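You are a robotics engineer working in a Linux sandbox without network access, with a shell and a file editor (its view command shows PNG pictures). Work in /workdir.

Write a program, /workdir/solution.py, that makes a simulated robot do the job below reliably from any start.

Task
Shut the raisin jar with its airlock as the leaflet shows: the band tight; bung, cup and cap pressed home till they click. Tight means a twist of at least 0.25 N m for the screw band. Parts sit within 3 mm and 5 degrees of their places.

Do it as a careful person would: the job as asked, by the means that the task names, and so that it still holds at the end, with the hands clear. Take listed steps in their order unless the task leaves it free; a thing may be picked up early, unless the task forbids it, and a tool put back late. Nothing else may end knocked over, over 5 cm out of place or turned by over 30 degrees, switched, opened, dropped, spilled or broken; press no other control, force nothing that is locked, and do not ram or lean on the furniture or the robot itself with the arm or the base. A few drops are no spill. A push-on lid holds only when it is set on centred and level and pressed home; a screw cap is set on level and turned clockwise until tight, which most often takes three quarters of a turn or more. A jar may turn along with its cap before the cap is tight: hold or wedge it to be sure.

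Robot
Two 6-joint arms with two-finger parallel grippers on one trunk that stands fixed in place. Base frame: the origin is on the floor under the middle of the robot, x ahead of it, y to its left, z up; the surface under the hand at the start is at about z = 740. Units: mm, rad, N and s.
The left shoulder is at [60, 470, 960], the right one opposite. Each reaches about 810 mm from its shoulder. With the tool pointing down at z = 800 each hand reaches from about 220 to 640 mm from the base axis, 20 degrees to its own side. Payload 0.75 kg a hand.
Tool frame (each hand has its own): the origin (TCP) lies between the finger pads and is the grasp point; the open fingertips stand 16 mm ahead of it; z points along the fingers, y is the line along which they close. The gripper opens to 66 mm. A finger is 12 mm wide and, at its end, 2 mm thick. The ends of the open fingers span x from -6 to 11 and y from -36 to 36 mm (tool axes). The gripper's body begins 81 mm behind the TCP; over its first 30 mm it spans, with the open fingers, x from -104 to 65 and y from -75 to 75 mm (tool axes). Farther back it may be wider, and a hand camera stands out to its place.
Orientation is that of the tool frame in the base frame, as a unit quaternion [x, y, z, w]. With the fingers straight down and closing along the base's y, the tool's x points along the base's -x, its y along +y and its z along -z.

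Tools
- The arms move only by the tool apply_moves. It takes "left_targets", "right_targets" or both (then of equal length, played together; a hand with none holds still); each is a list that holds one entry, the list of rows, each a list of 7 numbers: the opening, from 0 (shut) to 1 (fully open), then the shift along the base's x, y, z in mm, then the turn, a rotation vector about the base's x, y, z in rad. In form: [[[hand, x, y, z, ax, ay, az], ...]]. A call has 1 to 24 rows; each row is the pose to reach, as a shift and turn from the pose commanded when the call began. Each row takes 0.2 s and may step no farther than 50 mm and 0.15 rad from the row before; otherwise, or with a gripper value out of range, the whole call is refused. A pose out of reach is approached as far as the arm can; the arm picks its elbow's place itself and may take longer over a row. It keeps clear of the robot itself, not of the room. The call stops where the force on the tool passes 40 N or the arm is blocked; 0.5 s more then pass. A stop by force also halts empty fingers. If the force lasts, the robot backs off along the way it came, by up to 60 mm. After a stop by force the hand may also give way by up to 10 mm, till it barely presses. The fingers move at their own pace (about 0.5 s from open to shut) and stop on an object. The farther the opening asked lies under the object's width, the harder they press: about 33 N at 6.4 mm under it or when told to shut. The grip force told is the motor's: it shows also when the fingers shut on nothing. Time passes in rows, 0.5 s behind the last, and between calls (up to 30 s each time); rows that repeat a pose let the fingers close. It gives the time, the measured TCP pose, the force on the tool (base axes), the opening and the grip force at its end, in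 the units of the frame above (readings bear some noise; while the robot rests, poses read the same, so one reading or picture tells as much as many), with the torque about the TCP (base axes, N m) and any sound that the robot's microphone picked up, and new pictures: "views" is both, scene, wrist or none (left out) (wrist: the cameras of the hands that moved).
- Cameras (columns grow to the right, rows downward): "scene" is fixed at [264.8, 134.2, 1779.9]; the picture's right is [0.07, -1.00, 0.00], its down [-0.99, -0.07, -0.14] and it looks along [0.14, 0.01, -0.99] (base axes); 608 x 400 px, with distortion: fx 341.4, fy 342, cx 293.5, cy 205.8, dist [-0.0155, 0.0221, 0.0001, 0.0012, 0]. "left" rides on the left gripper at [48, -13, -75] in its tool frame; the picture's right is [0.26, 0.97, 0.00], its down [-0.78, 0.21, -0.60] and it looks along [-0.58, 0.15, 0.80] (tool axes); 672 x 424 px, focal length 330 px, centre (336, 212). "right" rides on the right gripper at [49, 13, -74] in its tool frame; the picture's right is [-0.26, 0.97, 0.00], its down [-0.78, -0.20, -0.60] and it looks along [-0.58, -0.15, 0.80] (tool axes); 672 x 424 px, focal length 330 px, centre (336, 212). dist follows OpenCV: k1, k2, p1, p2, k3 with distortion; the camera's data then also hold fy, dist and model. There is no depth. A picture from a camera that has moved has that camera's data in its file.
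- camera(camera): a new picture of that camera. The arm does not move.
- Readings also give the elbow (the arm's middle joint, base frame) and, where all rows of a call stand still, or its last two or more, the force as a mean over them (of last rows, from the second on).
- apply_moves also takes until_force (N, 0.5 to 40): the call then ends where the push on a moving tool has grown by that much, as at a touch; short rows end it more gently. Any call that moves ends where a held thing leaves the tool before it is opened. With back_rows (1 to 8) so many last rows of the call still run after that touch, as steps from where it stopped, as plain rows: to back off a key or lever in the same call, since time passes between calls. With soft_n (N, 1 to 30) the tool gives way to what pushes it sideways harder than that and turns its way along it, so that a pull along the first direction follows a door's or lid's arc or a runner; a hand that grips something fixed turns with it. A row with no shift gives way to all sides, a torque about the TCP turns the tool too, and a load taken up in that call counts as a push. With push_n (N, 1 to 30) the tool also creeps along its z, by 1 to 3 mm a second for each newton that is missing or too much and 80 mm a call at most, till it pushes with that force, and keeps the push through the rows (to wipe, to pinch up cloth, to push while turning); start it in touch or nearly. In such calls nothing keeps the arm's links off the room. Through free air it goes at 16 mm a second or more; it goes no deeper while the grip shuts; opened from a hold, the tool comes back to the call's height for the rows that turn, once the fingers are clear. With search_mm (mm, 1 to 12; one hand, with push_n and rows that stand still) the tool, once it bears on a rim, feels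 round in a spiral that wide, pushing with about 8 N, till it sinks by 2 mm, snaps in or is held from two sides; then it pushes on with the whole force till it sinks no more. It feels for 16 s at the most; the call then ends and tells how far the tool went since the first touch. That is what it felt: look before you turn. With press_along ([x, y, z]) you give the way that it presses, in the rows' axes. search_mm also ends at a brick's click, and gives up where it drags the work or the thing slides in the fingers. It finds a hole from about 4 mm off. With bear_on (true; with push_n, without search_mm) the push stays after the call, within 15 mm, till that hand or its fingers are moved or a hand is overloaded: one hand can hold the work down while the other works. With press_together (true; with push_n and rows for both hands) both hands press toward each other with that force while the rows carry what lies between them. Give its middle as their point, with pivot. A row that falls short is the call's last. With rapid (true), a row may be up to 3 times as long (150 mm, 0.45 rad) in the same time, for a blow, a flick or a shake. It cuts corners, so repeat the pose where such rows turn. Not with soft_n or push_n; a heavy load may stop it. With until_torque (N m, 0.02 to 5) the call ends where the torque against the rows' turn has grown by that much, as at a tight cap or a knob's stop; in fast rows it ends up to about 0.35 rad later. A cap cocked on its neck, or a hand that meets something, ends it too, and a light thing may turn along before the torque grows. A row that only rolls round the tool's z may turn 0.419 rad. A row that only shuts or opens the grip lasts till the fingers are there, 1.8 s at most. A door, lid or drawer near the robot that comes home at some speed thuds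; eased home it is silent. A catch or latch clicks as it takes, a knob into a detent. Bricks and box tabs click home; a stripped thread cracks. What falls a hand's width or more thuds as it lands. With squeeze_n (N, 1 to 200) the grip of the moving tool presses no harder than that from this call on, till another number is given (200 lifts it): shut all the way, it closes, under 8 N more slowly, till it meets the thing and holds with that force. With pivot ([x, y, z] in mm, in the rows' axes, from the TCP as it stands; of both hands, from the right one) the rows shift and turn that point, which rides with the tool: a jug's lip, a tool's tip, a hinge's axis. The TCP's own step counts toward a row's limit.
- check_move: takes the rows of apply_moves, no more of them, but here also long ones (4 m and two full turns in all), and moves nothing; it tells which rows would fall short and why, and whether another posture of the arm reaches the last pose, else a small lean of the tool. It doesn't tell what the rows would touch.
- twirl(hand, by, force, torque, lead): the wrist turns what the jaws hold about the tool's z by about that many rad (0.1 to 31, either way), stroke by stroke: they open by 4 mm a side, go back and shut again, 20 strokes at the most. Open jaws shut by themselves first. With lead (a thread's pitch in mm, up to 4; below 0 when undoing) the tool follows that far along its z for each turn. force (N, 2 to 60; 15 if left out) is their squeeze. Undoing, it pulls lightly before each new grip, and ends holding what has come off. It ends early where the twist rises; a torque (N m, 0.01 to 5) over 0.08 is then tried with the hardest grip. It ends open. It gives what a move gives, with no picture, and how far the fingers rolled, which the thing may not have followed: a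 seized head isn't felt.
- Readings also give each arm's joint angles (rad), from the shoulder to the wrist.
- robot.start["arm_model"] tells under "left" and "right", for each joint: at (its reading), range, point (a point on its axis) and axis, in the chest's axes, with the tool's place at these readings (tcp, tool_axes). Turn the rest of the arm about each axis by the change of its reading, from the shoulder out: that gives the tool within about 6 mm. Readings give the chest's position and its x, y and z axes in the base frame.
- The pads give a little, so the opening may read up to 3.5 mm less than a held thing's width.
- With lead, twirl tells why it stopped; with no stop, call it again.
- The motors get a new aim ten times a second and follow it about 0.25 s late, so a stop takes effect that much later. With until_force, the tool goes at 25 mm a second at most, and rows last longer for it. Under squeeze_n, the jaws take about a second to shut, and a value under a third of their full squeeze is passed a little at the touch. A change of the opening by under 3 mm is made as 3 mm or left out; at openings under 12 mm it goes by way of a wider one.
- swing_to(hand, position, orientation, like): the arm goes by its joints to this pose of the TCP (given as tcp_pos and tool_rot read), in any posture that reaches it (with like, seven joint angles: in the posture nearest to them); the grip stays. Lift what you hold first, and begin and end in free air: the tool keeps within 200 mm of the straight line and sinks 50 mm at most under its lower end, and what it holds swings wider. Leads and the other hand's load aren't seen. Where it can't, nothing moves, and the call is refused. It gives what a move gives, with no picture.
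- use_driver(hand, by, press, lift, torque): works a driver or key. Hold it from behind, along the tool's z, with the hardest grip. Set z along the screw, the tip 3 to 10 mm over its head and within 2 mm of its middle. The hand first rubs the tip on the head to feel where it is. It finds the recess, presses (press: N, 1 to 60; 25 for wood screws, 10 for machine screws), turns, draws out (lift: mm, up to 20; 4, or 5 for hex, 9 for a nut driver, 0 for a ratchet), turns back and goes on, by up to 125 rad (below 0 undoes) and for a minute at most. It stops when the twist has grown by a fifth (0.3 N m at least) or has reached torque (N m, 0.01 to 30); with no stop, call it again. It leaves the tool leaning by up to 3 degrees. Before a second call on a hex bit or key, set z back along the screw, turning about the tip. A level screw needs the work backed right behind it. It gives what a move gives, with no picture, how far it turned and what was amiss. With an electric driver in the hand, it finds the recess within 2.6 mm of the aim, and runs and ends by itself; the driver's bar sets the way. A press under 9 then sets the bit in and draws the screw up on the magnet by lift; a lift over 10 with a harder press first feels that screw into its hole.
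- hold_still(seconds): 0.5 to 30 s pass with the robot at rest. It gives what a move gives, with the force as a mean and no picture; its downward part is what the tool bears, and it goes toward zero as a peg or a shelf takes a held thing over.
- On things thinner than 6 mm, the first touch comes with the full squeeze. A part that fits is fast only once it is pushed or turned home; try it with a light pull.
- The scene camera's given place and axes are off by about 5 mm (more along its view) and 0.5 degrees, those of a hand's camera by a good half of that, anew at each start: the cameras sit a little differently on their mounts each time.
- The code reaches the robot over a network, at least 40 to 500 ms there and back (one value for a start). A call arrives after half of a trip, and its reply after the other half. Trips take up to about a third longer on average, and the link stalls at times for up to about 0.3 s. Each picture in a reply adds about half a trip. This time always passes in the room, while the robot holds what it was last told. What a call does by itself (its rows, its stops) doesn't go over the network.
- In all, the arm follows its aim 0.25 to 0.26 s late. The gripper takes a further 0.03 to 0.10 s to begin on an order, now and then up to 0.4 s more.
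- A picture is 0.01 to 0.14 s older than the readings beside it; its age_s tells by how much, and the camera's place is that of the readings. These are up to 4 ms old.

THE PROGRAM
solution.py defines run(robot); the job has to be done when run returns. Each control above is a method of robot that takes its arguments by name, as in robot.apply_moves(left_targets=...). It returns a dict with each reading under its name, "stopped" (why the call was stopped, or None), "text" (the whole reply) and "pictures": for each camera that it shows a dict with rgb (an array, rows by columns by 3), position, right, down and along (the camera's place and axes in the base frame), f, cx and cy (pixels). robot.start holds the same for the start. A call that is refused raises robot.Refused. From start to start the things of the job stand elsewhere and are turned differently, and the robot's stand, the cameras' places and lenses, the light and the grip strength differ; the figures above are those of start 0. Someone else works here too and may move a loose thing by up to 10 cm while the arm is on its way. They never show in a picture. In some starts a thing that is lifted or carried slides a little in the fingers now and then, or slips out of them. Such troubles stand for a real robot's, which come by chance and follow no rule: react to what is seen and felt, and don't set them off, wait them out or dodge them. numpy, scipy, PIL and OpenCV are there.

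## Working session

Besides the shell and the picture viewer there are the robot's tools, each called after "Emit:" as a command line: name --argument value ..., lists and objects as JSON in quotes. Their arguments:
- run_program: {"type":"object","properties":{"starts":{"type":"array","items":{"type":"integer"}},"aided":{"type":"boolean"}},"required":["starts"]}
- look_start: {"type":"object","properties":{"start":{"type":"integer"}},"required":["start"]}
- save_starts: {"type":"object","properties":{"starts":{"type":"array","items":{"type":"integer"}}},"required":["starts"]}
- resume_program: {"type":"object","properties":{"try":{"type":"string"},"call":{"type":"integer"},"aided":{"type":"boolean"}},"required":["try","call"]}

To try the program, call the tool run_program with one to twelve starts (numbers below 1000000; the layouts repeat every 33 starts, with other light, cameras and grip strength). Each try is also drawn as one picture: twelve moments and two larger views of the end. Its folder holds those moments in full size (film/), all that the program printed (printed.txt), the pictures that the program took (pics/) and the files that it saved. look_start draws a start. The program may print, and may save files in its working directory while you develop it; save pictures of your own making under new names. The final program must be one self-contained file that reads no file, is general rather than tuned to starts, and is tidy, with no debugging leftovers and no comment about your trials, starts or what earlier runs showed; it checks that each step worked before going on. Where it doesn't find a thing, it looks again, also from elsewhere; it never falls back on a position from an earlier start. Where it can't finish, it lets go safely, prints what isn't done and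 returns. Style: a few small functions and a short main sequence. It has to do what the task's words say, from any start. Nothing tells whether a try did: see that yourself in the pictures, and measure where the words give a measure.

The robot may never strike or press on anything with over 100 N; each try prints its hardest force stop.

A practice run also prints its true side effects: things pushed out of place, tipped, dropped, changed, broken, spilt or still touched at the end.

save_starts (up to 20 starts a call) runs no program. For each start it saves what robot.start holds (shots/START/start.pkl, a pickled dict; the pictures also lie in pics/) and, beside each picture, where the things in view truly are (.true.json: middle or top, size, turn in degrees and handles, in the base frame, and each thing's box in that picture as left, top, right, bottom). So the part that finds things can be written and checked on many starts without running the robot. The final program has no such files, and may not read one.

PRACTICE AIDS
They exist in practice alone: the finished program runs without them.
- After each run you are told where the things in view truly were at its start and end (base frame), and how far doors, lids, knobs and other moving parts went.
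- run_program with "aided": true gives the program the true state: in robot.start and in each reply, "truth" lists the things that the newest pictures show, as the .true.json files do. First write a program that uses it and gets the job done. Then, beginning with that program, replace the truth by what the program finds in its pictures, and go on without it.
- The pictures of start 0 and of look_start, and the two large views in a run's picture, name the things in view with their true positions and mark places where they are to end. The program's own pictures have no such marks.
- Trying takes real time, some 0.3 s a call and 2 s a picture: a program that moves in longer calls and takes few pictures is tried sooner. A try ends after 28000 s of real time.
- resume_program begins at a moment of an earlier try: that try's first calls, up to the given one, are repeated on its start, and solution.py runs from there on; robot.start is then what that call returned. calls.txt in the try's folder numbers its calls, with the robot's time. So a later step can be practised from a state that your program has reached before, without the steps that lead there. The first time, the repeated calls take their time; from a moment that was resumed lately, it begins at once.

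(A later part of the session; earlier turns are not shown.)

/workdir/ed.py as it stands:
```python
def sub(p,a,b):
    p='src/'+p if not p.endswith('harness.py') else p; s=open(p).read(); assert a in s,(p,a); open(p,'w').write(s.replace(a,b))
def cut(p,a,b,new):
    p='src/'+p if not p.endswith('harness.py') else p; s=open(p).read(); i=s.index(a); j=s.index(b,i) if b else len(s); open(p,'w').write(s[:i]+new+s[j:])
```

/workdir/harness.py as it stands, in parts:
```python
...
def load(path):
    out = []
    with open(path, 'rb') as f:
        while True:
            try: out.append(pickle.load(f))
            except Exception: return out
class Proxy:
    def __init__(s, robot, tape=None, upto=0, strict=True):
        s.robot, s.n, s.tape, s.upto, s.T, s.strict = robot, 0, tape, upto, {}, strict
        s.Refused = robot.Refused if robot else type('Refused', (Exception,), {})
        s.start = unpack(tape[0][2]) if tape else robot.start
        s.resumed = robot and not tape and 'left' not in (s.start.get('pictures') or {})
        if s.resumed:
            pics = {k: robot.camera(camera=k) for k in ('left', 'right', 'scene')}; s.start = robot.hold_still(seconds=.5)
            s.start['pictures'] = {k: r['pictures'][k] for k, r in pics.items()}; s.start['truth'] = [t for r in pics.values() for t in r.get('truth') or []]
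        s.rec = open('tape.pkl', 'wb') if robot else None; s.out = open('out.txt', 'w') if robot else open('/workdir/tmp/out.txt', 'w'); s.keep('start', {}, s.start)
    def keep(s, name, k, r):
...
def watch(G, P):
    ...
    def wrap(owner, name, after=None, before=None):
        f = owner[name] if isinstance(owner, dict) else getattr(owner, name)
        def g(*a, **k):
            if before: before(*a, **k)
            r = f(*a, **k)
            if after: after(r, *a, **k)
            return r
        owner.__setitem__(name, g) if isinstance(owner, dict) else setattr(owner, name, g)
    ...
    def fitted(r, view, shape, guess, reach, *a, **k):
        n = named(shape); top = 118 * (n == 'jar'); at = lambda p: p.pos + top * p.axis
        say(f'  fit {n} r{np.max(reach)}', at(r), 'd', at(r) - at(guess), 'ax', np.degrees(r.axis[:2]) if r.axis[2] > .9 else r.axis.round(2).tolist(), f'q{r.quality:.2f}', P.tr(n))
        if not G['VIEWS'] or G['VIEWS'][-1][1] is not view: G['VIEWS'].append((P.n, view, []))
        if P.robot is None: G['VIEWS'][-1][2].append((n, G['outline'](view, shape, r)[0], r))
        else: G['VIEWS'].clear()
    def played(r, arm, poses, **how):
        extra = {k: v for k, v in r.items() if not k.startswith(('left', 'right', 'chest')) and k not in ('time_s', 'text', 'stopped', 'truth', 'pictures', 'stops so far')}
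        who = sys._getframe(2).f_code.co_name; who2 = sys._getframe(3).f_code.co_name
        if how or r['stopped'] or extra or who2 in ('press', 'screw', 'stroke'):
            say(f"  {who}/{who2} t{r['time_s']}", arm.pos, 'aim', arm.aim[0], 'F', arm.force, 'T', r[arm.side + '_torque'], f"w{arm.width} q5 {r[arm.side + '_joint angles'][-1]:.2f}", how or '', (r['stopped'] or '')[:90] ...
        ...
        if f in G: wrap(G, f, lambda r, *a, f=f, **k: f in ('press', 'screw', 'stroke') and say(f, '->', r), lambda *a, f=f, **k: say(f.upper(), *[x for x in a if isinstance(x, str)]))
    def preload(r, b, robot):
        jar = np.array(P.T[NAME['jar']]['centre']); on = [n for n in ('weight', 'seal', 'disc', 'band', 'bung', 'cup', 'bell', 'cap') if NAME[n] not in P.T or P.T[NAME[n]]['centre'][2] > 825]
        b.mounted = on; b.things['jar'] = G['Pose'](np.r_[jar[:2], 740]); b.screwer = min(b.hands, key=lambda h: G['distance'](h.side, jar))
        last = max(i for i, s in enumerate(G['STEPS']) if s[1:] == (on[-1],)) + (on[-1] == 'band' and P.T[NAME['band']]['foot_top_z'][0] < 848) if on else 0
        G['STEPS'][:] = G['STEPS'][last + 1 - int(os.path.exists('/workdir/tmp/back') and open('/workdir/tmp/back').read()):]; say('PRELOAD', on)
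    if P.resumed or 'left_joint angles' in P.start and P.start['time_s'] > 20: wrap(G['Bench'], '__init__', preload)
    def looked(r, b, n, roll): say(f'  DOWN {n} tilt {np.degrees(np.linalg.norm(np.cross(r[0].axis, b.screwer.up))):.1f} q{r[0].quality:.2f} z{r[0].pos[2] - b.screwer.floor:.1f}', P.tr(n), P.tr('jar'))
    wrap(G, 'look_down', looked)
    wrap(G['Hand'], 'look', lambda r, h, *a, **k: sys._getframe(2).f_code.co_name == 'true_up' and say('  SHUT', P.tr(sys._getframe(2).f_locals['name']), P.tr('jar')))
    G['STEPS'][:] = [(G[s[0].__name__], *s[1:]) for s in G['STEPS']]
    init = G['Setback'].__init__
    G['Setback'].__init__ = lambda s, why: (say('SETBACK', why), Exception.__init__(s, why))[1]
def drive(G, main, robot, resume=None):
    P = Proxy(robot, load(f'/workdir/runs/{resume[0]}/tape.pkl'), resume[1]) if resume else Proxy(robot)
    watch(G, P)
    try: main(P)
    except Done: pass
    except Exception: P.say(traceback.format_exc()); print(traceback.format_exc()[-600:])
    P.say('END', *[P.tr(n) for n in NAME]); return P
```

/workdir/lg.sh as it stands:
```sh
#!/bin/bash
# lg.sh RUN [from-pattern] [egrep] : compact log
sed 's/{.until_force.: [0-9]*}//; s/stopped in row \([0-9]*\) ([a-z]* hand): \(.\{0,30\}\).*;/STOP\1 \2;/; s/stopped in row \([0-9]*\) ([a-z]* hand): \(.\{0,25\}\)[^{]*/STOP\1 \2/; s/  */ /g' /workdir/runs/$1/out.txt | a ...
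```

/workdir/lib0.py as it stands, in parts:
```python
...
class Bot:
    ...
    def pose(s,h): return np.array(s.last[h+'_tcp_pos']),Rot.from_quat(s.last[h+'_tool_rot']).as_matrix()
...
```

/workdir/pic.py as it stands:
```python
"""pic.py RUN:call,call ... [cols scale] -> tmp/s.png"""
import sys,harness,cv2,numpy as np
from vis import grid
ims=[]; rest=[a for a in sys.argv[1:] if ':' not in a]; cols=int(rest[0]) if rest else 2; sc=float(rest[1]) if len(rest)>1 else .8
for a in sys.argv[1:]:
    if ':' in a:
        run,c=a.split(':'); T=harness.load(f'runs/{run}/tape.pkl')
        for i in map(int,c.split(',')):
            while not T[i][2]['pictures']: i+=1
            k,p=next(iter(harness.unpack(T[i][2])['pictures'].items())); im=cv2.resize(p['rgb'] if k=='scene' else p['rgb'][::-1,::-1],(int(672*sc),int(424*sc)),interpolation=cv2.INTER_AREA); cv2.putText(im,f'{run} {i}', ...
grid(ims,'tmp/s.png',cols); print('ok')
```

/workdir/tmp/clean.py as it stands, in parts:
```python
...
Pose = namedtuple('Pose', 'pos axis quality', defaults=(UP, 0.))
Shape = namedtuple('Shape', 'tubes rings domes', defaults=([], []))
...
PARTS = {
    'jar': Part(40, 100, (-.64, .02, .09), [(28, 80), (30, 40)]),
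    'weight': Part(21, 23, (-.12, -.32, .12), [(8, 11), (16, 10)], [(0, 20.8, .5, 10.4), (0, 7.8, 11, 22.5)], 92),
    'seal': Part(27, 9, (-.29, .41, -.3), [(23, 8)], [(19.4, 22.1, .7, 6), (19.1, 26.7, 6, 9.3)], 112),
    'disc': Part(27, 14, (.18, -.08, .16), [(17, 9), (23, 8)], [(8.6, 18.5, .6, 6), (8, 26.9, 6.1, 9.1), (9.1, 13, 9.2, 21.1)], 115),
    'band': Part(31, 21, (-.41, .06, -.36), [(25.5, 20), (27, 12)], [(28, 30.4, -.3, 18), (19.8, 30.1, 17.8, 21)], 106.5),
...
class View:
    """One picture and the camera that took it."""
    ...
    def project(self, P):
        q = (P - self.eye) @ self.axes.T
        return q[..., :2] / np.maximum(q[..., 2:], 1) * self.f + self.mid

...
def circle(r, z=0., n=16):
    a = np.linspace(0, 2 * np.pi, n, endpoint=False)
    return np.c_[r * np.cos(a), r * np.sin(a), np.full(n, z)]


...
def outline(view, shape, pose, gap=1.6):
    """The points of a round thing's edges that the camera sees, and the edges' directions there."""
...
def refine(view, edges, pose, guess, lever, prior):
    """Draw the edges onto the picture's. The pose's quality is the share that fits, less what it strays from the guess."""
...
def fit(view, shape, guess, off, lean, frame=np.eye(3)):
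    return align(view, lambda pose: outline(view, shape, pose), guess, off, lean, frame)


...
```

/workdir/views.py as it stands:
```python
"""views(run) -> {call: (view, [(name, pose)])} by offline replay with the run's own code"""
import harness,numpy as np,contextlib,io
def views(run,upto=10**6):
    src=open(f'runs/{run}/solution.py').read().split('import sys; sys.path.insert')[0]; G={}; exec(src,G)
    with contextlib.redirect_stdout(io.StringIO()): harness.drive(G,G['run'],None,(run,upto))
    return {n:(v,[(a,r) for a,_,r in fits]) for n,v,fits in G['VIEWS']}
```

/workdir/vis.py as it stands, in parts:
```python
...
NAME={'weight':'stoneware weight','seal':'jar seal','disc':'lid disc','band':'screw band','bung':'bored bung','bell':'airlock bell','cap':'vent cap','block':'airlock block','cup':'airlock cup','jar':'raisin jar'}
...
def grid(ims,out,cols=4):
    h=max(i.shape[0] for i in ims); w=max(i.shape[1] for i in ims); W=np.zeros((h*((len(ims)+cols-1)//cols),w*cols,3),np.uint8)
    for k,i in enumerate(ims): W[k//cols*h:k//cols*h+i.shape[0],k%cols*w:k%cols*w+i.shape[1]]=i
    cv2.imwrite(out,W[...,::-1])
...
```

```bash
cd /workdir; for s in 0 3 5 6; do echo == $s; W=135 ./lg.sh 023_start$s . "DOWN (seal|disc)|SHUT|SETBACK|stroke -|press -" | sed 's/<jar.*//; s/yaw[-0-9]* //'; done
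```

```text
== 0
[96] DOWN seal tilt 0.7 q0.65 z112.8 <seal 448,126 z852-861 tilt0> 
[105] SHUT <seal 448,126 z852-861 tilt0> 
[109] SHUT <seal 448,126 z852-861 tilt0> 
[113] DOWN seal tilt 0.7 q0.63 z112.6 <seal 448,126 z852-861 tilt0> 
[150] DOWN disc tilt 0.4 q0.58 z114.9 <disc 448,127 z855-876 tilt0> 
[158] SHUT <disc 447,126 z855-876 tilt0> 
[162] SHUT <disc 447,127 z855-876 tilt0> 
[166] DOWN disc tilt 0.5 q0.58 z114.9 <disc 446,127 z855-876 tilt0> 
[221] press -> False
[250] stroke -> (np.float64(5.3999999999999995), np.False_)
[273] stroke -> (np.float64(4.2), np.True_)
[287] stroke -> (np.float64(0.6), np.False_)
[302] stroke -> (np.float64(0.6), np.True_)
[351] press -> True
[355] SETBACK there is no room for the cup
[356] SETBACK there is no room for the cup
[357] SETBACK there is no room for the cup
== 3
[75] DOWN seal tilt 1.3 q0.58 z112.5 <seal 404,-45 z852-861 tilt0> 
[83] SHUT <seal 404,-45 z852-861 tilt0> 
[87] SHUT <seal 404,-45 z852-861 tilt0> 
[91] DOWN seal tilt 1.1 q0.58 z112.8 <seal 404,-45 z852-861 tilt0> 
[103] SETBACK the fingers met something by the disc
[146] DOWN disc tilt 0.5 q0.57 z114.7 <disc 404,-45 z855-876 tilt0> 
[157] SHUT <disc 404,-45 z855-876 tilt0> 
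[161] SHUT <disc 404,-45 z855-876 tilt0> 
[165] DOWN disc tilt 0.5 q0.55 z114.5 <disc 404,-45 z855-876 tilt0> 
[190] press -> False
[213] stroke -> (np.float64(2.4), np.False_)
[234] stroke -> (np.float64(5.3999999999999995), np.False_)
[254] stroke -> (np.float64(2.4), np.True_)
[267] stroke -> (np.float64(0.6), np.True_)
[369] press -> True
[377] SETBACK the cup lies another way
[384] SETBACK the cup lies another way
[391] SETBACK the cup lies another way
== 5
[145] DOWN seal tilt 2.9 q0.38 z112.9 <seal 373,74 z851-867 tilt5> 
[153] SHUT <seal 373,74 z852-861 tilt0> 
[157] SHUT <seal 372,76 z852-861 tilt0> 
[161] DOWN seal tilt 0.2 q0.52 z111.5 <seal 372,76 z852-861 tilt0> 
[199] DOWN disc tilt 4.6 q0.45 z118.9 <disc 373,75 z855-883 tilt7> 
[209] SHUT <disc 372,75 z855-876 tilt0> 
[213] SHUT <disc 372,75 z855-876 tilt0> 
[217] DOWN disc tilt 0.8 q0.51 z115.6 <disc 372,75 z855-876 tilt0> 
[247] press -> False
[271] stroke -> (np.float64(3.5999999999999996), np.False_)
[293] stroke -> (np.float64(5.3999999999999995), np.False_)
[308] stroke -> (np.float64(1.2), np.True_)
[321] stroke -> (np.float64(0.6), np.True_)
[376] press -> True
[430] press -> True
[438] SETBACK the bell is not where it was
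[445] SETBACK the bell is not where it was
[452] SETBACK the bell is not where it was
== 6
[76] DOWN seal tilt 0.8 q0.62 z111.8 <seal 486,118 z852-861 tilt0> 
[86] SHUT <seal 486,118 z852-861 tilt0> 
[90] SHUT <seal 485,118 z852-861 tilt0> 
[94] DOWN seal tilt 1.0 q0.63 z111.2 <seal 485,118 z852-861 tilt0> 
[133] DOWN disc tilt 1.0 q0.59 z111.0 <disc 485,118 z855-876 tilt0> 
[143] SHUT <disc 485,118 z855-876 tilt0> 
[147] SHUT <disc 485,118 z855-876 tilt0> 
[151] DOWN disc tilt 0.9 q0.60 z110.0 <disc 485,118 z855-876 tilt0> 
[198] press -> False
[220] stroke -> (np.float64(1.7999999999999998), np.False_)
[235] stroke -> (np.float64(0.6), np.False_)
[248] stroke -> (np.float64(0.6), np.False_)
[269] stroke -> (np.float64(5.3999999999999995), np.False_)
[284] stroke -> (np.float64(1.2), np.True_)
[297] stroke -> (np.float64(0.6), np.True_)
[347] press -> True
[356] SETBACK the cup lies another way
[365] SETBACK the cup lies another way
[374] SETBACK the cup lies another way
```

```bash
cd /workdir && W=200 ./lg.sh 023_start5 "PICK cup" "PICK|BOTH|SETBACK|press|fit (cup|bell)|held|shift|survey" | head -60
```

```text
[380] PICK cup right q [0.5, 1.34, 0.46, 0.02, 1.12, -0.99] tilt 13
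[385] fit cup r15 [ 613. -208.6 748.6] d [ 7.1 -13.7 -5.6] ax [0.28, 0.96, 0.09] q0.17 <cup 621,-160 z740-772 yaw87 tilt90>
[385] fit cup r15 [ 618.9 -209.2 748.3] d [ 5.6 -12.7 -5.9] ax [0.1, 0.99, 0.09] q0.22 <cup 621,-160 z740-772 yaw87 tilt90>
[385] fit cup r15 [ 627. -206.7 744.7] d [ 6.1 -10.1 -9.7] ax [-0.1, 0.99, 0.09] q0.13 <cup 621,-160 z740-772 yaw87 tilt90>
[385] fit cup r15 [ 637.8 -118.7 760. ] d [ 9.2 4.1 -1.3] ax [-0.27, -0.96, -0.09] q0.21 <cup 621,-160 z740-772 yaw87 tilt90>
[385] fit cup r15 [ 630.9 -118.4 762.2] d [9.6 2.8 0.9] ax [-0.15, -0.98, -0.09] q0.23 <cup 621,-160 z740-772 yaw87 tilt90>
[385] fit cup r15 [ 617.7 -115.2 758.2] d [ 4. 6. -2.8] ax [0.06, -0.99, -0.09] q0.12 <cup 621,-160 z740-772 yaw87 tilt90>
[388] fit cup r4 [ 629.3 -120.1 762.7] d [-1.6 -1.7 0.5] ax [-0.16, -0.98, -0.09] q0.30 <cup 621,-160 z740-772 yaw87 tilt90>
[391] fit cup r4 [ 629.3 -120.8 762.9] d [-0. -0.7 0.3] ax [-0.15, -0.98, -0.08] q0.29 <cup 621,-160 z740-772 yaw87 tilt90>
[392] follow/shift t807.6 [ 620.6 -164. 771.1] aim [ 622.2 -159.2 778.9] F [1. 0.8 3.1] T [-0.07, 0.06, 0.06] w54.0 q5 -0.98 
[393] fit cup r1.5 [ 629. -121.1 762.7] d [-0.2 -0.2 -0.2] ax [-0.15, -0.98, -0.09] q0.23 <cup 621,-160 z740-772 yaw87 tilt90>
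[394] held [-41.1 0. 18.4] [56.7 -0. -8.3]
[399] fit cup r4.0 [374.2 81.4 917.5] d [-2.3 -2.4 -2.5] ax [ 2.4 -3.9] q0.29 <cup 366,89 z909-986 yaw-143 tilt2>
[401] fit cup r1.0 [373.8 77.7 905.7] d [ 0.1 0.1 -0. ] ax [ 2.7 -5.7] q0.30 <cup 366,84 z896-974 yaw-143 tilt3>
[403] fit cup r1.0 [375. 76.2 901.4] d [ 0.1 0.1 -0. ] ax [ 2.5 -6. ] q0.31 <cup 367,83 z892-971 yaw-143 tilt3>
[403] BOTH cup rel [ 1. 0. 192.4] true [ 0. -2. 191.] err [2.3 0.1 1.4] tilt 0.2/3 q 0.31 0.40 z 946.1
[405] fit cup r1.0 [374.2 76.7 901.1] d [-0.1 0. 0. ] ax [ 2.6 -6.2] q0.30 <cup 367,83 z891-970 yaw-142 tilt3>
[405] BOTH cup rel [ 0.6 0.2 191.7] true [ 0. -2. 191.] err [2.2 0.6 0.7] tilt 0.0/3 q 0.30 0.40 z 945.7
[406] follow/shift t837.7 [368.9 63.4 924.2] aim [368.9 63.4 924.2] F [-0.4 0.4 0. ] T [0.03, 0.03, -0.02] w30.0 q5 3.01 STOP8 the force on the tool changed ; the commanded pose now lies on the row's 
[407] fit cup r1.0 [374.2 76.5 880.9] d [-0.4 -0.1 0.1] ax [ 2.9 -6.3] q0.35 <cup 366,83 z871-950 yaw-143 tilt3>
[407] BOTH cup rel [ 0.2 -0.3 171.6] true [ -1. -2. 170.] err [ 2.1 -0.2 1.6] tilt 0.3/3 q 0.35 0.33 z 925.4
[413] survey jar:0.00(9) bell:0.86(2) cap:0.82(2) block:0.84(4) <jar 367,85 z740-858 yaw-71 tilt0> <bung 367,85 z867-886 yaw175 tilt0> <cup 367,85 z872-948 yaw-143 tilt0>
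[414] jaws/press_home t852.7 [ 297.9 559.7 1035.7] aim [ 300. 560. 1040.] F [1.5 0.4 1.2] T [0.02, 0.15, 0.0] w17.0 q5 -0.09 {'squeeze_n': 200} 
[418] fit cup r15 [374.6 91.8 871.8] d [-0.2 9.3 -3.4] ax [-1.2 -2.6] q0.31 <cup 367,85 z872-948 yaw-143 tilt0>
[421] fit cup r4 [373.7 91. 870.8] d [-1. -0.8 -1. ] ax [-1.1 -2.6] q0.35 <cup 367,85 z872-948 yaw-143 tilt0>
[423] fit cup r4 [373.8 91. 870.9] d [0.2 0. 0.2] ax [-1. -2.7] q0.37 <cup 367,85 z872-948 yaw-143 tilt0>
[424] follow/shift t873.5 [373.6 84.7 967. ] aim [376.2 84.8 971.6] F [-0.1 -0.8 0.9] T [0.03, 0.09, 0.03] w17.0 q5 0.03 
[425] fit cup r1.5 [373.5 90.9 870.9] d [-0.4 -0.1 0. ] ax [-1. -2.7] q0.34 <cup 367,85 z872-948 yaw-143 tilt0>
[426] follow/shift t876.3 [373.2 86. 959.2] aim [373.2 86. 959.2] F [-6.1 6.9 -2.1] T [-0.06, -0.1, 0.04] w13.7 q5 0.03 STOP5 the force on the tool changed ; the commanded pose now lies on the row's l
[427] follow/press t879.0 [372.4 86.4 955.8] aim [371.9 88.6 946.7] F [-4.6 6.1 4.1] T [-0.08, -0.06, -0.1] w13.7 q5 0.03 
[428] follow/press t881.0 [372.5 86.5 955.4] aim [370.9 90.7 935.6] F [ 1.7 -2.7 15.2] T [0.12, 0.24, -0.06] w13.7 q5 0.03 
[429] follow/press t882.7 [372.5 86.6 954.7] aim [369.9 92.7 927.6] F [ 1.3 -2.4 20.7] T [0.02, 0.2, -0.01] w13.9 q5 0.03 {'heard': 'snap'}
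[430] follow/press t885.1 [372.4 86.3 957.2] aim [373.2 85.9 961.7] F [-5. 5.7 -3. ] T [-0.09, -0.07, -0.07] w16.1 q5 0.03 
[430] press -> True
[434] survey jar:0.00(9) bell:0.86(2) cap:0.81(2) block:0.84(4) <jar 368,85 z740-858 yaw-70 tilt0> <bung 368,85 z867-886 yaw176 tilt0> <cup 368,85 z871-947 yaw-138 tilt0>
[434] PICK bell right q [0.74, 0.51, 2.27, 1.05, -0.29, -0.61] tilt 32
[438] fit bell r15 [ 334.1 -268.9 743.4] d [-22. -4.3 -4.5] ax [-0.4 -6.6] q0.16 <bell 358,-267 z740-770 yaw19 tilt0>
[438] SETBACK the bell is not where it was
[441] survey jar:0.00(9) bell:0.87(2) cap:0.79(2) block:0.84(4) <jar 368,85 z740-858 yaw-70 tilt0> <bung 368,85 z867-886 yaw176 tilt0> <cup 368,85 z871-947 yaw-138 tilt0>
[441] PICK bell right q [0.74, 0.51, 2.27, 1.05, -0.29, -0.61] tilt 32
[445] fit bell r15 [ 333.3 -270.1 740.1] d [-22.9 -5.6 -7.7] ax [-0.3 -6.8] q0.17 <bell 358,-267 z740-770 yaw19 tilt0>
[445] SETBACK the bell is not where it was
[448] survey jar:0.00(9) bell:0.86(2) cap:0.81(2) block:0.83(4) <jar 368,85 z740-858 yaw-70 tilt0> <bung 368,85 z867-886 yaw176 tilt0> <cup 368,85 z871-947 yaw-138 tilt0>
[448] PICK bell right q [0.74, 0.51, 2.27, 1.05, -0.29, -0.61] tilt 32
[452] fit bell r15 [ 334.9 -269.7 739.3] d [-21.3 -5.2 -8.6] ax [-0.2 -6.8] q0.15 <bell 358,-267 z740-770 yaw19 tilt0>
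[452] SETBACK the bell is not where it was
```

```bash
cd /workdir && rm -f tmp/s.png; python3 pic.py 023_start5:385,393,403,418 023_start3:377 023_start6:356 2 1
```

```text
ok
```

View /workdir/tmp/s.png

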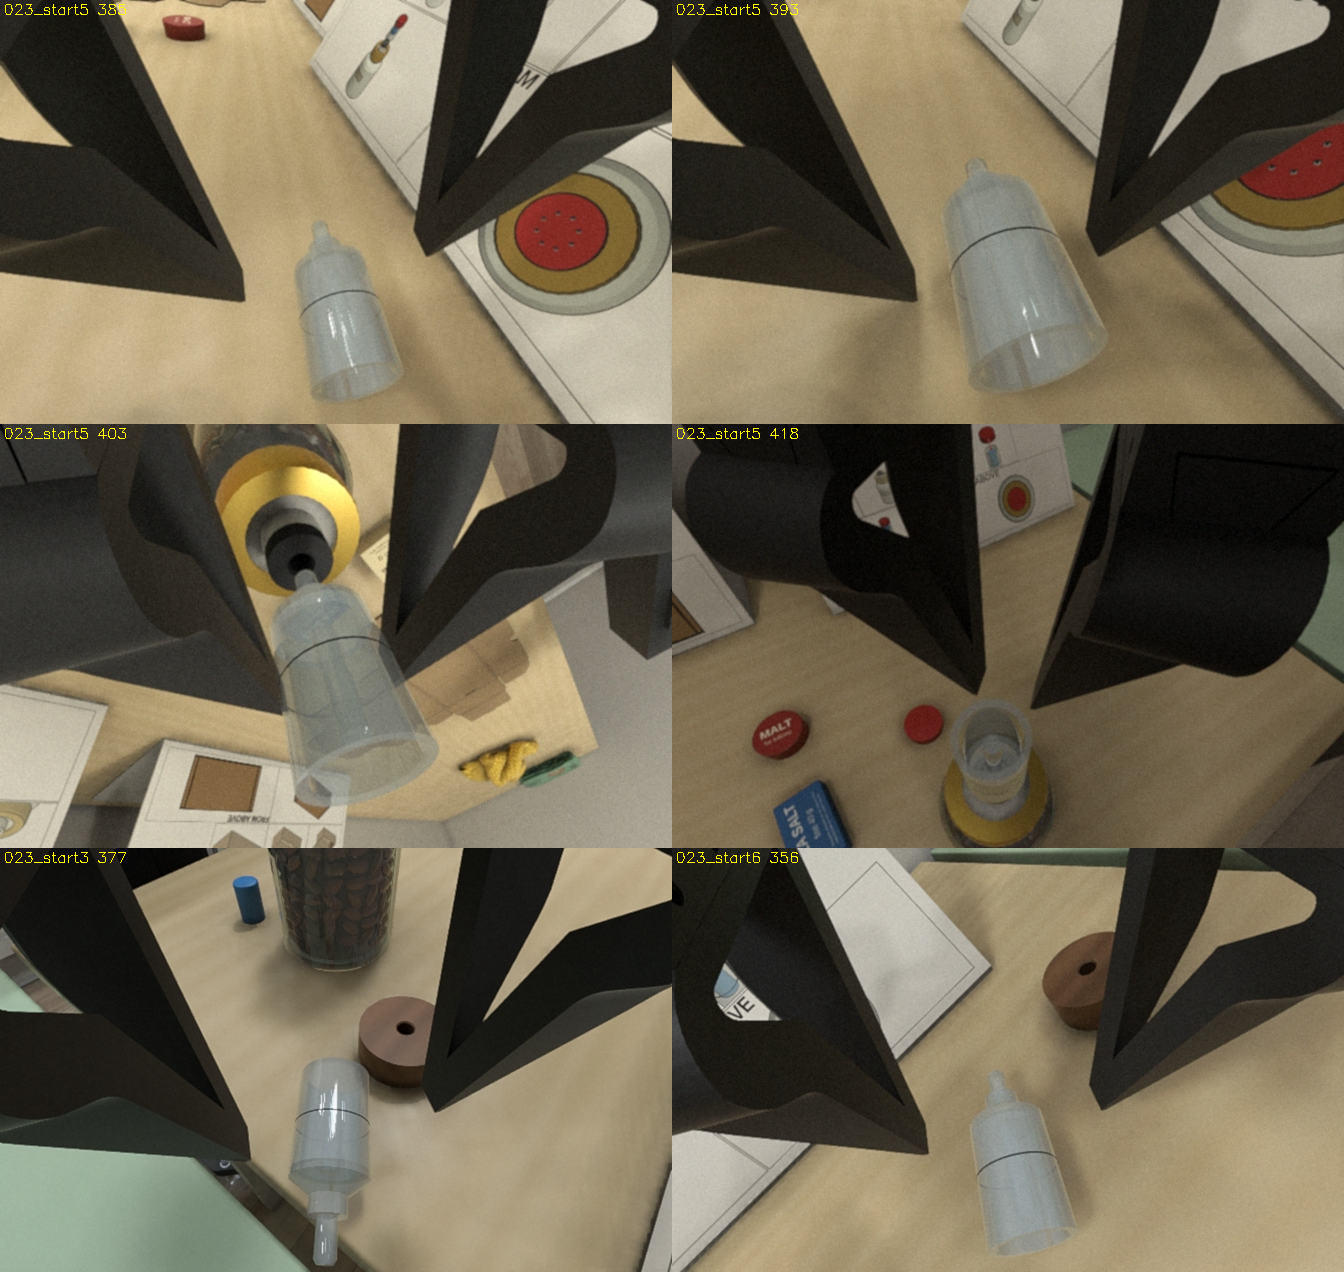

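```bash
cd /workdir && cat > t11.py <<'E'
import pickle,views,numpy as np
D={}
for run,calls in (('023_start5',(385,388,391,393,399,401,403,405,407,418,421,423,425,438)),('023_start3',(377,384,391)),('023_start6',(356,365,374))):
    V=views.views(run)
    for c in calls:
        if c in V:
            v,f=V[c]; d=dict(v.__dict__); d.pop('edge_maps',None); d['solids']=[]; D[run[-1],c]=(d,[(a,tuple(r)) for a,r in f])
pickle.dump(D,open('tmp/cup.pkl','wb')); print(list(D))
E
time python3 t11.py; cat > lib.py <<'E'
import pickle,numpy as np,cv2
from vis import grid
np.set_printoptions(precision=2,suppress=True,linewidth=200)
exec(open('/workdir/tmp/clean.py').read())
def mk(d):
    v=View.__new__(View); v.__dict__.update(d); return v
def crop(v,Ps,size=110,sc=4,label=''):
    im=cv2.resize(v.rgb,None,fx=sc,fy=sc,interpolation=cv2.INTER_CUBIC)
    for k,Pt in enumerate(Ps):
        for q in (v.project(Pt)+.5)*sc-.5: cv2.circle(im,tuple(np.int32(q*16)),20,[(255,0,255),(0,255,255),(0,255,0)][k%3],-1,cv2.LINE_AA,4)
    c=(v.project(Ps[0]).mean(0)*sc).astype(int); s=size*sc; im=cv2.copyMakeBorder(im,s,s,s,s,0)[c[1]:c[1]+2*s,c[0]+s//3:c[0]+2*s-s//3][::-1,::-1].copy(); cv2.putText(im,label,(3,14),0,.5,(255,255,0)); return im
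E
cat > t12.py <<'E'
from lib import *
D=pickle.load(open('tmp/cup.pkl','rb')); ims=[]
for k in (('5',393),('5',403),('3',377),('5',421)):
    v=mk(D[k][0]); p=max((Pose(*r) for a,r in D[k][1] if a=='cup'),key=lambda p:p.quality)
    ims.append(crop(v,[outline(v,Shape(PARTS['cup'].tubes),p)[0]],130,3,str(k)))
grid(ims,'tmp/s.png',4)
E
rm tmp/s.png; python3 t12.py
```

```text
bash:  5034 Killed                     python3 t11.py

real	3m31.356s
user	2m10.448s
sys	0m36.635s
Traceback (most recent call last):
  File "/workdir/t12.py", line 2, in <module>
    D=pickle.load(open('tmp/cup.pkl','rb')); ims=[]
                  ~~~~^^^^^^^^^^^^^^^^^^^^
FileNotFoundError: [Errno 2] No such file or directory: 'tmp/cup.pkl'
```

View /workdir/tmp/s.png

```text
The path /workdir/tmp/s.png does not exist. Please provide a valid path.
```

```bash
cd /workdir && free -m | head -2 && python3 - <<'E'
from ed import *
cut('harness.py',"        if not G['VIEWS'] or","    def played","""        new = G.get('LAST') is not view; G['LAST'] = view; png = lambda im: cv2.imencode('.png', im, [cv2.IMWRITE_PNG_COMPRESSION, 1])[1]
        pickle.dump(dict(call=P.n, name=n, who=sys._getframe(2).f_code.co_name, shape=tuple(shape), guess=tuple(guess), args=(reach, *a), pose=tuple(r), solids=[(t, tuple(p)) for t, p in view.solids], truth=P.T.get(NAME[n]),
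                         view=new and dict(rgb=png(view.rgb), open=png(view.open), eye=view.eye, axes=view.axes, f=view.f, mid=view.mid)), P.fits); P.fits.flush()
""")
sub('harness.py',"        s.rec = open(","        s.fits = open('fits.pkl' if robot else '/workdir/tmp/fits.pkl', 'wb')\n        s.rec = open(")
sub('harness.py',"    wrap(G, 'look_down', looked)","    if 'look_down' in G: wrap(G, 'look_down', looked)")
E
cat > refits.py <<'E'
"""refits.py RUN : make runs/RUN's fits.pkl (as tmp/RUN.fits) by offline replay"""
import sys,harness,shutil,io,contextlib
run=sys.argv[1]; src=open(f'runs/{run}/solution.py').read().split('import sys; sys.path.insert')[0]; G={}; exec(src,G)
with contextlib.redirect_stdout(io.StringIO()): harness.drive(G,G['run'],None,(run,10**6))
shutil.copy('tmp/fits.pkl',f'tmp/{run}.fits')
E
cat > lib.py <<'E'
import pickle,os,harness,numpy as np,cv2
from vis import grid
exec(open('/workdir/tmp/clean.py').read())
np.set_printoptions(precision=1,suppress=True,linewidth=200)
class F:
    """one recorded fit"""
    def __init__(s,d,raw,run):
        s.__dict__.update(d); s.raw=raw; s.run=run; s.pose=Pose(*s.pose); s.guess=Pose(*s.guess); s.shape=Shape(*s.shape)
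    def v(s):
        v=View.__new__(View); v.__dict__.update(s.raw); v.rgb=cv2.imdecode(v.rgb,1); v.open=cv2.imdecode(v.open,0)
        v.log=cv2.GaussianBlur(np.log(v.rgb.astype(np.float32)+20),(0,0),.8); v.solids=[(t,Pose(*p)) for t,p in s.solids]; return v
def fits(run):
    out=[]; path=f'runs/{run}/fits.pkl'
    for d in harness.load(path if os.path.exists(path) else f'tmp/{run}.fits'):
        if d['view']: raw=d['view']
        out.append(F(d,raw,run))
    return out
def draw(v,Ps,sc=2):
    im=cv2.resize(v.rgb,None,fx=sc,fy=sc,interpolation=cv2.INTER_CUBIC)
    for k,Pt in enumerate(Ps):
        for q in (v.project(Pt)+.5)*sc-.5: cv2.circle(im,tuple(np.int32(q*16)),18,[(255,0,255),(0,255,255),(0,255,0)][k%3],-1,cv2.LINE_AA,4)
    return im
def crop(v,Ps,size=110,sc=3,label='',aspect=.7):
    im=draw(v,Ps,sc); c=np.clip(v.project(np.vstack(Ps)).mean(0),0,[671,423])*sc; c=c.astype(int); s=int(size*sc); w=int(s*aspect)
    im=cv2.copyMakeBorder(im,s,s,s,s,0)[c[1]:c[1]+2*s,c[0]+s-w:c[0]+s+w][::-1,::-1].copy(); cv2.putText(im,label,(3,14),0,.5,(255,255,0)); return im
E
cat > replay.py <<'E'
"""replay.py RUN:a,b,c ... [cols size] : draws the recorded fits into tmp/s.png"""
import sys
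from lib import *
rest=[a for a in sys.argv[1:] if ':' not in a]; cols=int(rest[0]) if rest else 3; size=int(rest[1]) if len(rest)>1 else 130; ims=[]
if os.path.exists('tmp/s.png'): os.remove('tmp/s.png')
for a in sys.argv[1:]:
    if ':' in a:
        run,calls=a.split(':'); A=fits(run)
        for c in map(int,calls.split(',')):
            fs=[f for f in A if f.call==c]; fs=[max((f for f in fs if f.name==n),key=lambda f:f.pose.quality) for n in dict.fromkeys(f.name for f in fs)]
            im=crop(fs[0].v(),[outline(f.v(),f.shape,f.pose)[0] for f in fs],size,2,'',1); im=cv2.resize(im,(400,400),interpolation=cv2.INTER_AREA)
            cv2.putText(im,f"{run[-7:]} {c} "+' '.join(f'{f.name}:{f.pose.quality:.2f}' for f in fs),(3,14),0,.45,(255,255,0)); ims.append(im)
grid(ims,'tmp/s.png',cols); print('ok')
E
rm views.py t11.py; for s in 5 3 6; do timeout 280 python3 refits.py 023_start$s; done; ls -la tmp/*.fits
```

```text
               total        used        free      shared  buff/cache   available
Mem:            3984         345        3593          13         265        3638
-rw-r--r-- 1 agent agent 32156455 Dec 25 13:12 tmp/023_start3.fits
-rw-r--r-- 1 agent agent 44163786 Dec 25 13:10 tmp/023_start5.fits
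-rw-r--r-- 1 agent agent 36224560 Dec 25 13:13 tmp/023_start6.fits
```

```bash
cd /workdir && cat > t12.py <<'E'
from lib import *
ims=[]
for run,c in (('023_start5',393),('023_start5',403),('023_start3',377),('023_start5',421)):
    f=max((f for f in fits(run) if f.call==c and f.name=='cup'),key=lambda f:f.pose.quality); v=f.v()
    ims.append(crop(v,[outline(v,f.shape,f.pose)[0]],130,3,str(c),.6))
grid(ims,'tmp/s.png',4); print('ok')
E
rm -f tmp/s.png; python3 t12.py
```

```text
ok
```

View /workdir/tmp/s.png

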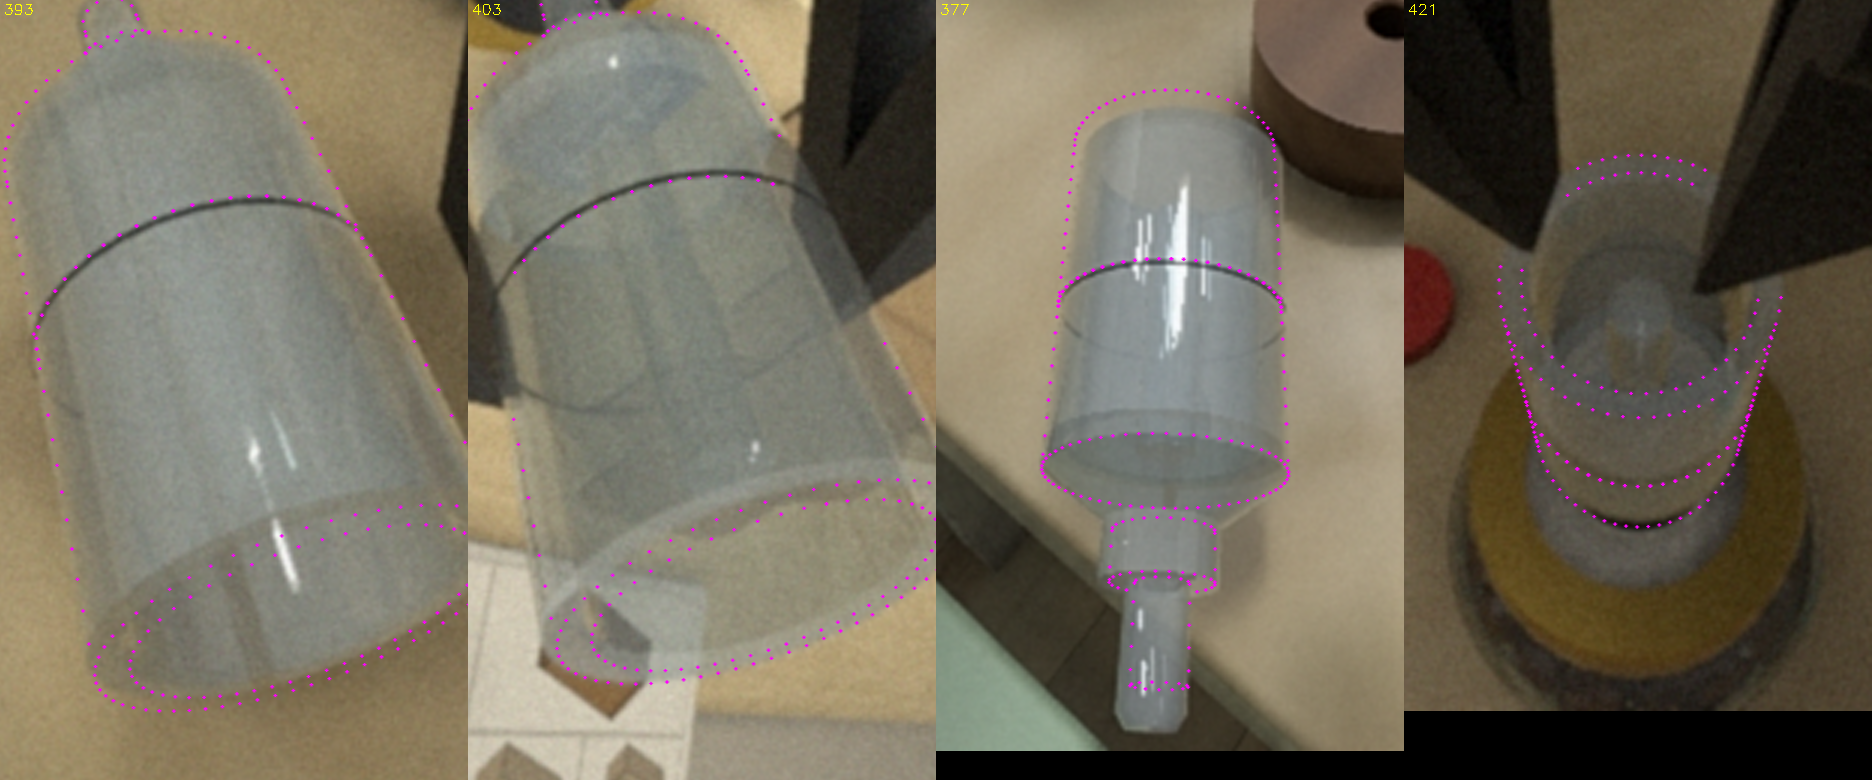

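```bash
cd /workdir && cat > t12.py <<'E'
from lib import *
S=[]
for run,cs in (('023_start5',(385,388,393,399,403,407,418,421)),('023_start3',(377,384)),('023_start6',(356,365))):
    A=fits(run)
    for c in cs:
        fs=[f for f in A if f.call==c and f.name=='cup']; t=fs[0].truth
        if len(fs)>1: fs=fs[:3] if (run[-1]=='3')==(False) and run[-1]=='x' else fs
        S.append((c,fs[0].v(),fs))
def shape(p): return Shape([(0,p[0],p[1],p[2]),(0,p[3],p[2],p[4]),(0,p[5],p[6],p[7]-p[9]),(p[8],p[5],p[7]+p[9],76)])
p=np.array([3.9,1.5,16,7,22,15.8,29,52,13.3,.35])
P=[]
for c,v,fs in S:
    r=[fit(v,shape(p),f.pose._replace(pos=f.pose.pos-3*f.pose.axis),5,.05) for f in fs]; P.append(max(r,key=lambda x:x.quality)); print(c,[round(x.quality,2) for x in r])
prior=np.diag([1e-3]*3+[10]*3)
def score(p):
    R=[refine(v,lambda q:outline(v,shape(p),q),q,q,45,prior) for (c,v,fs),q in zip(S,P)]; return np.mean([r.quality for r in R]),R
best,P=score(p)
for step in (1.,.7,.4,.4,.2,.2):
    for i in range(len(p)):
        for s in (1,-1):
            q=p.copy(); q[i]+=s*step*[.4,1,1,.5,1,.3,1,1,.5,.2][i]; sc,R=score(q)
            if sc>best: best,p,P=sc,q,R; break
    best,P=score(p); print(round(best,3),p.round(2).tolist())
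print([round(x.quality,2) for x in P])
grid([crop(v,[outline(v,shape(p),q)[0]],140,2,str(c),.6) for (c,v,fs),q in list(zip(S,P))[::2]],'tmp/s.png',6); print('ok')
E
rm -f tmp/s.png; time python3 t12.py
```

```text
385 [np.float64(0.15), np.float64(0.16), np.float64(0.13), np.float64(0.14), np.float64(0.25), np.float64(0.11)]
388 [np.float64(0.25)]
393 [np.float64(0.28)]
399 [np.float64(0.24)]
403 [np.float64(0.2)]
407 [np.float64(0.27)]
418 [np.float64(0.31)]
421 [np.float64(0.36)]
377 [np.float64(0.34), np.float64(0.13), np.float64(0.13), np.float64(0.18), np.float64(0.12), np.float64(0.11)]
384 [np.float64(0.36), np.float64(0.13), np.float64(0.12), np.float64(0.18), np.float64(0.11), np.float64(0.11)]
356 [np.float64(0.2), np.float64(0.31), np.float64(0.14), np.float64(0.26), np.float64(0.3), np.float64(0.13)]
365 [np.float64(0.19), np.float64(0.28), np.float64(0.12), np.float64(0.26), np.float64(0.29), np.float64(0.13)]
0.338 [4.3, 1.5, 16.0, 7.5, 23.0, 15.8, 29.0, 51.0, 13.3, 0.55]
0.347 [4.02, 2.2, 16.0, 7.5, 23.0, 15.8, 29.0, 51.0, 13.3, 0.41]
0.356 [4.18, 2.6, 16.0, 7.3, 23.0, 15.8, 29.0, 51.0, 13.3, 0.49]
0.364 [4.02, 2.6, 16.0, 7.3, 23.0, 15.68, 29.0, 51.0, 13.1, 0.49]
0.37 [4.02, 2.6, 16.2, 7.3, 23.0, 15.62, 29.0, 51.0, 13.2, 0.45]
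0.37 [4.02, 2.6, 16.2, 7.3, 23.0, 15.62, 29.0, 51.0, 13.2, 0.45]
[np.float64(0.34), np.float64(0.28), np.float64(0.39), np.float64(0.37), np.float64(0.32), np.float64(0.43), np.float64(0.32), np.float64(0.34), np.float64(0.45), np.float64(0.45), np.float64(0.31), np.float64(0.45)]
ok
real	0m23.797s
user	0m23.743s
sys	0m0.256s
```

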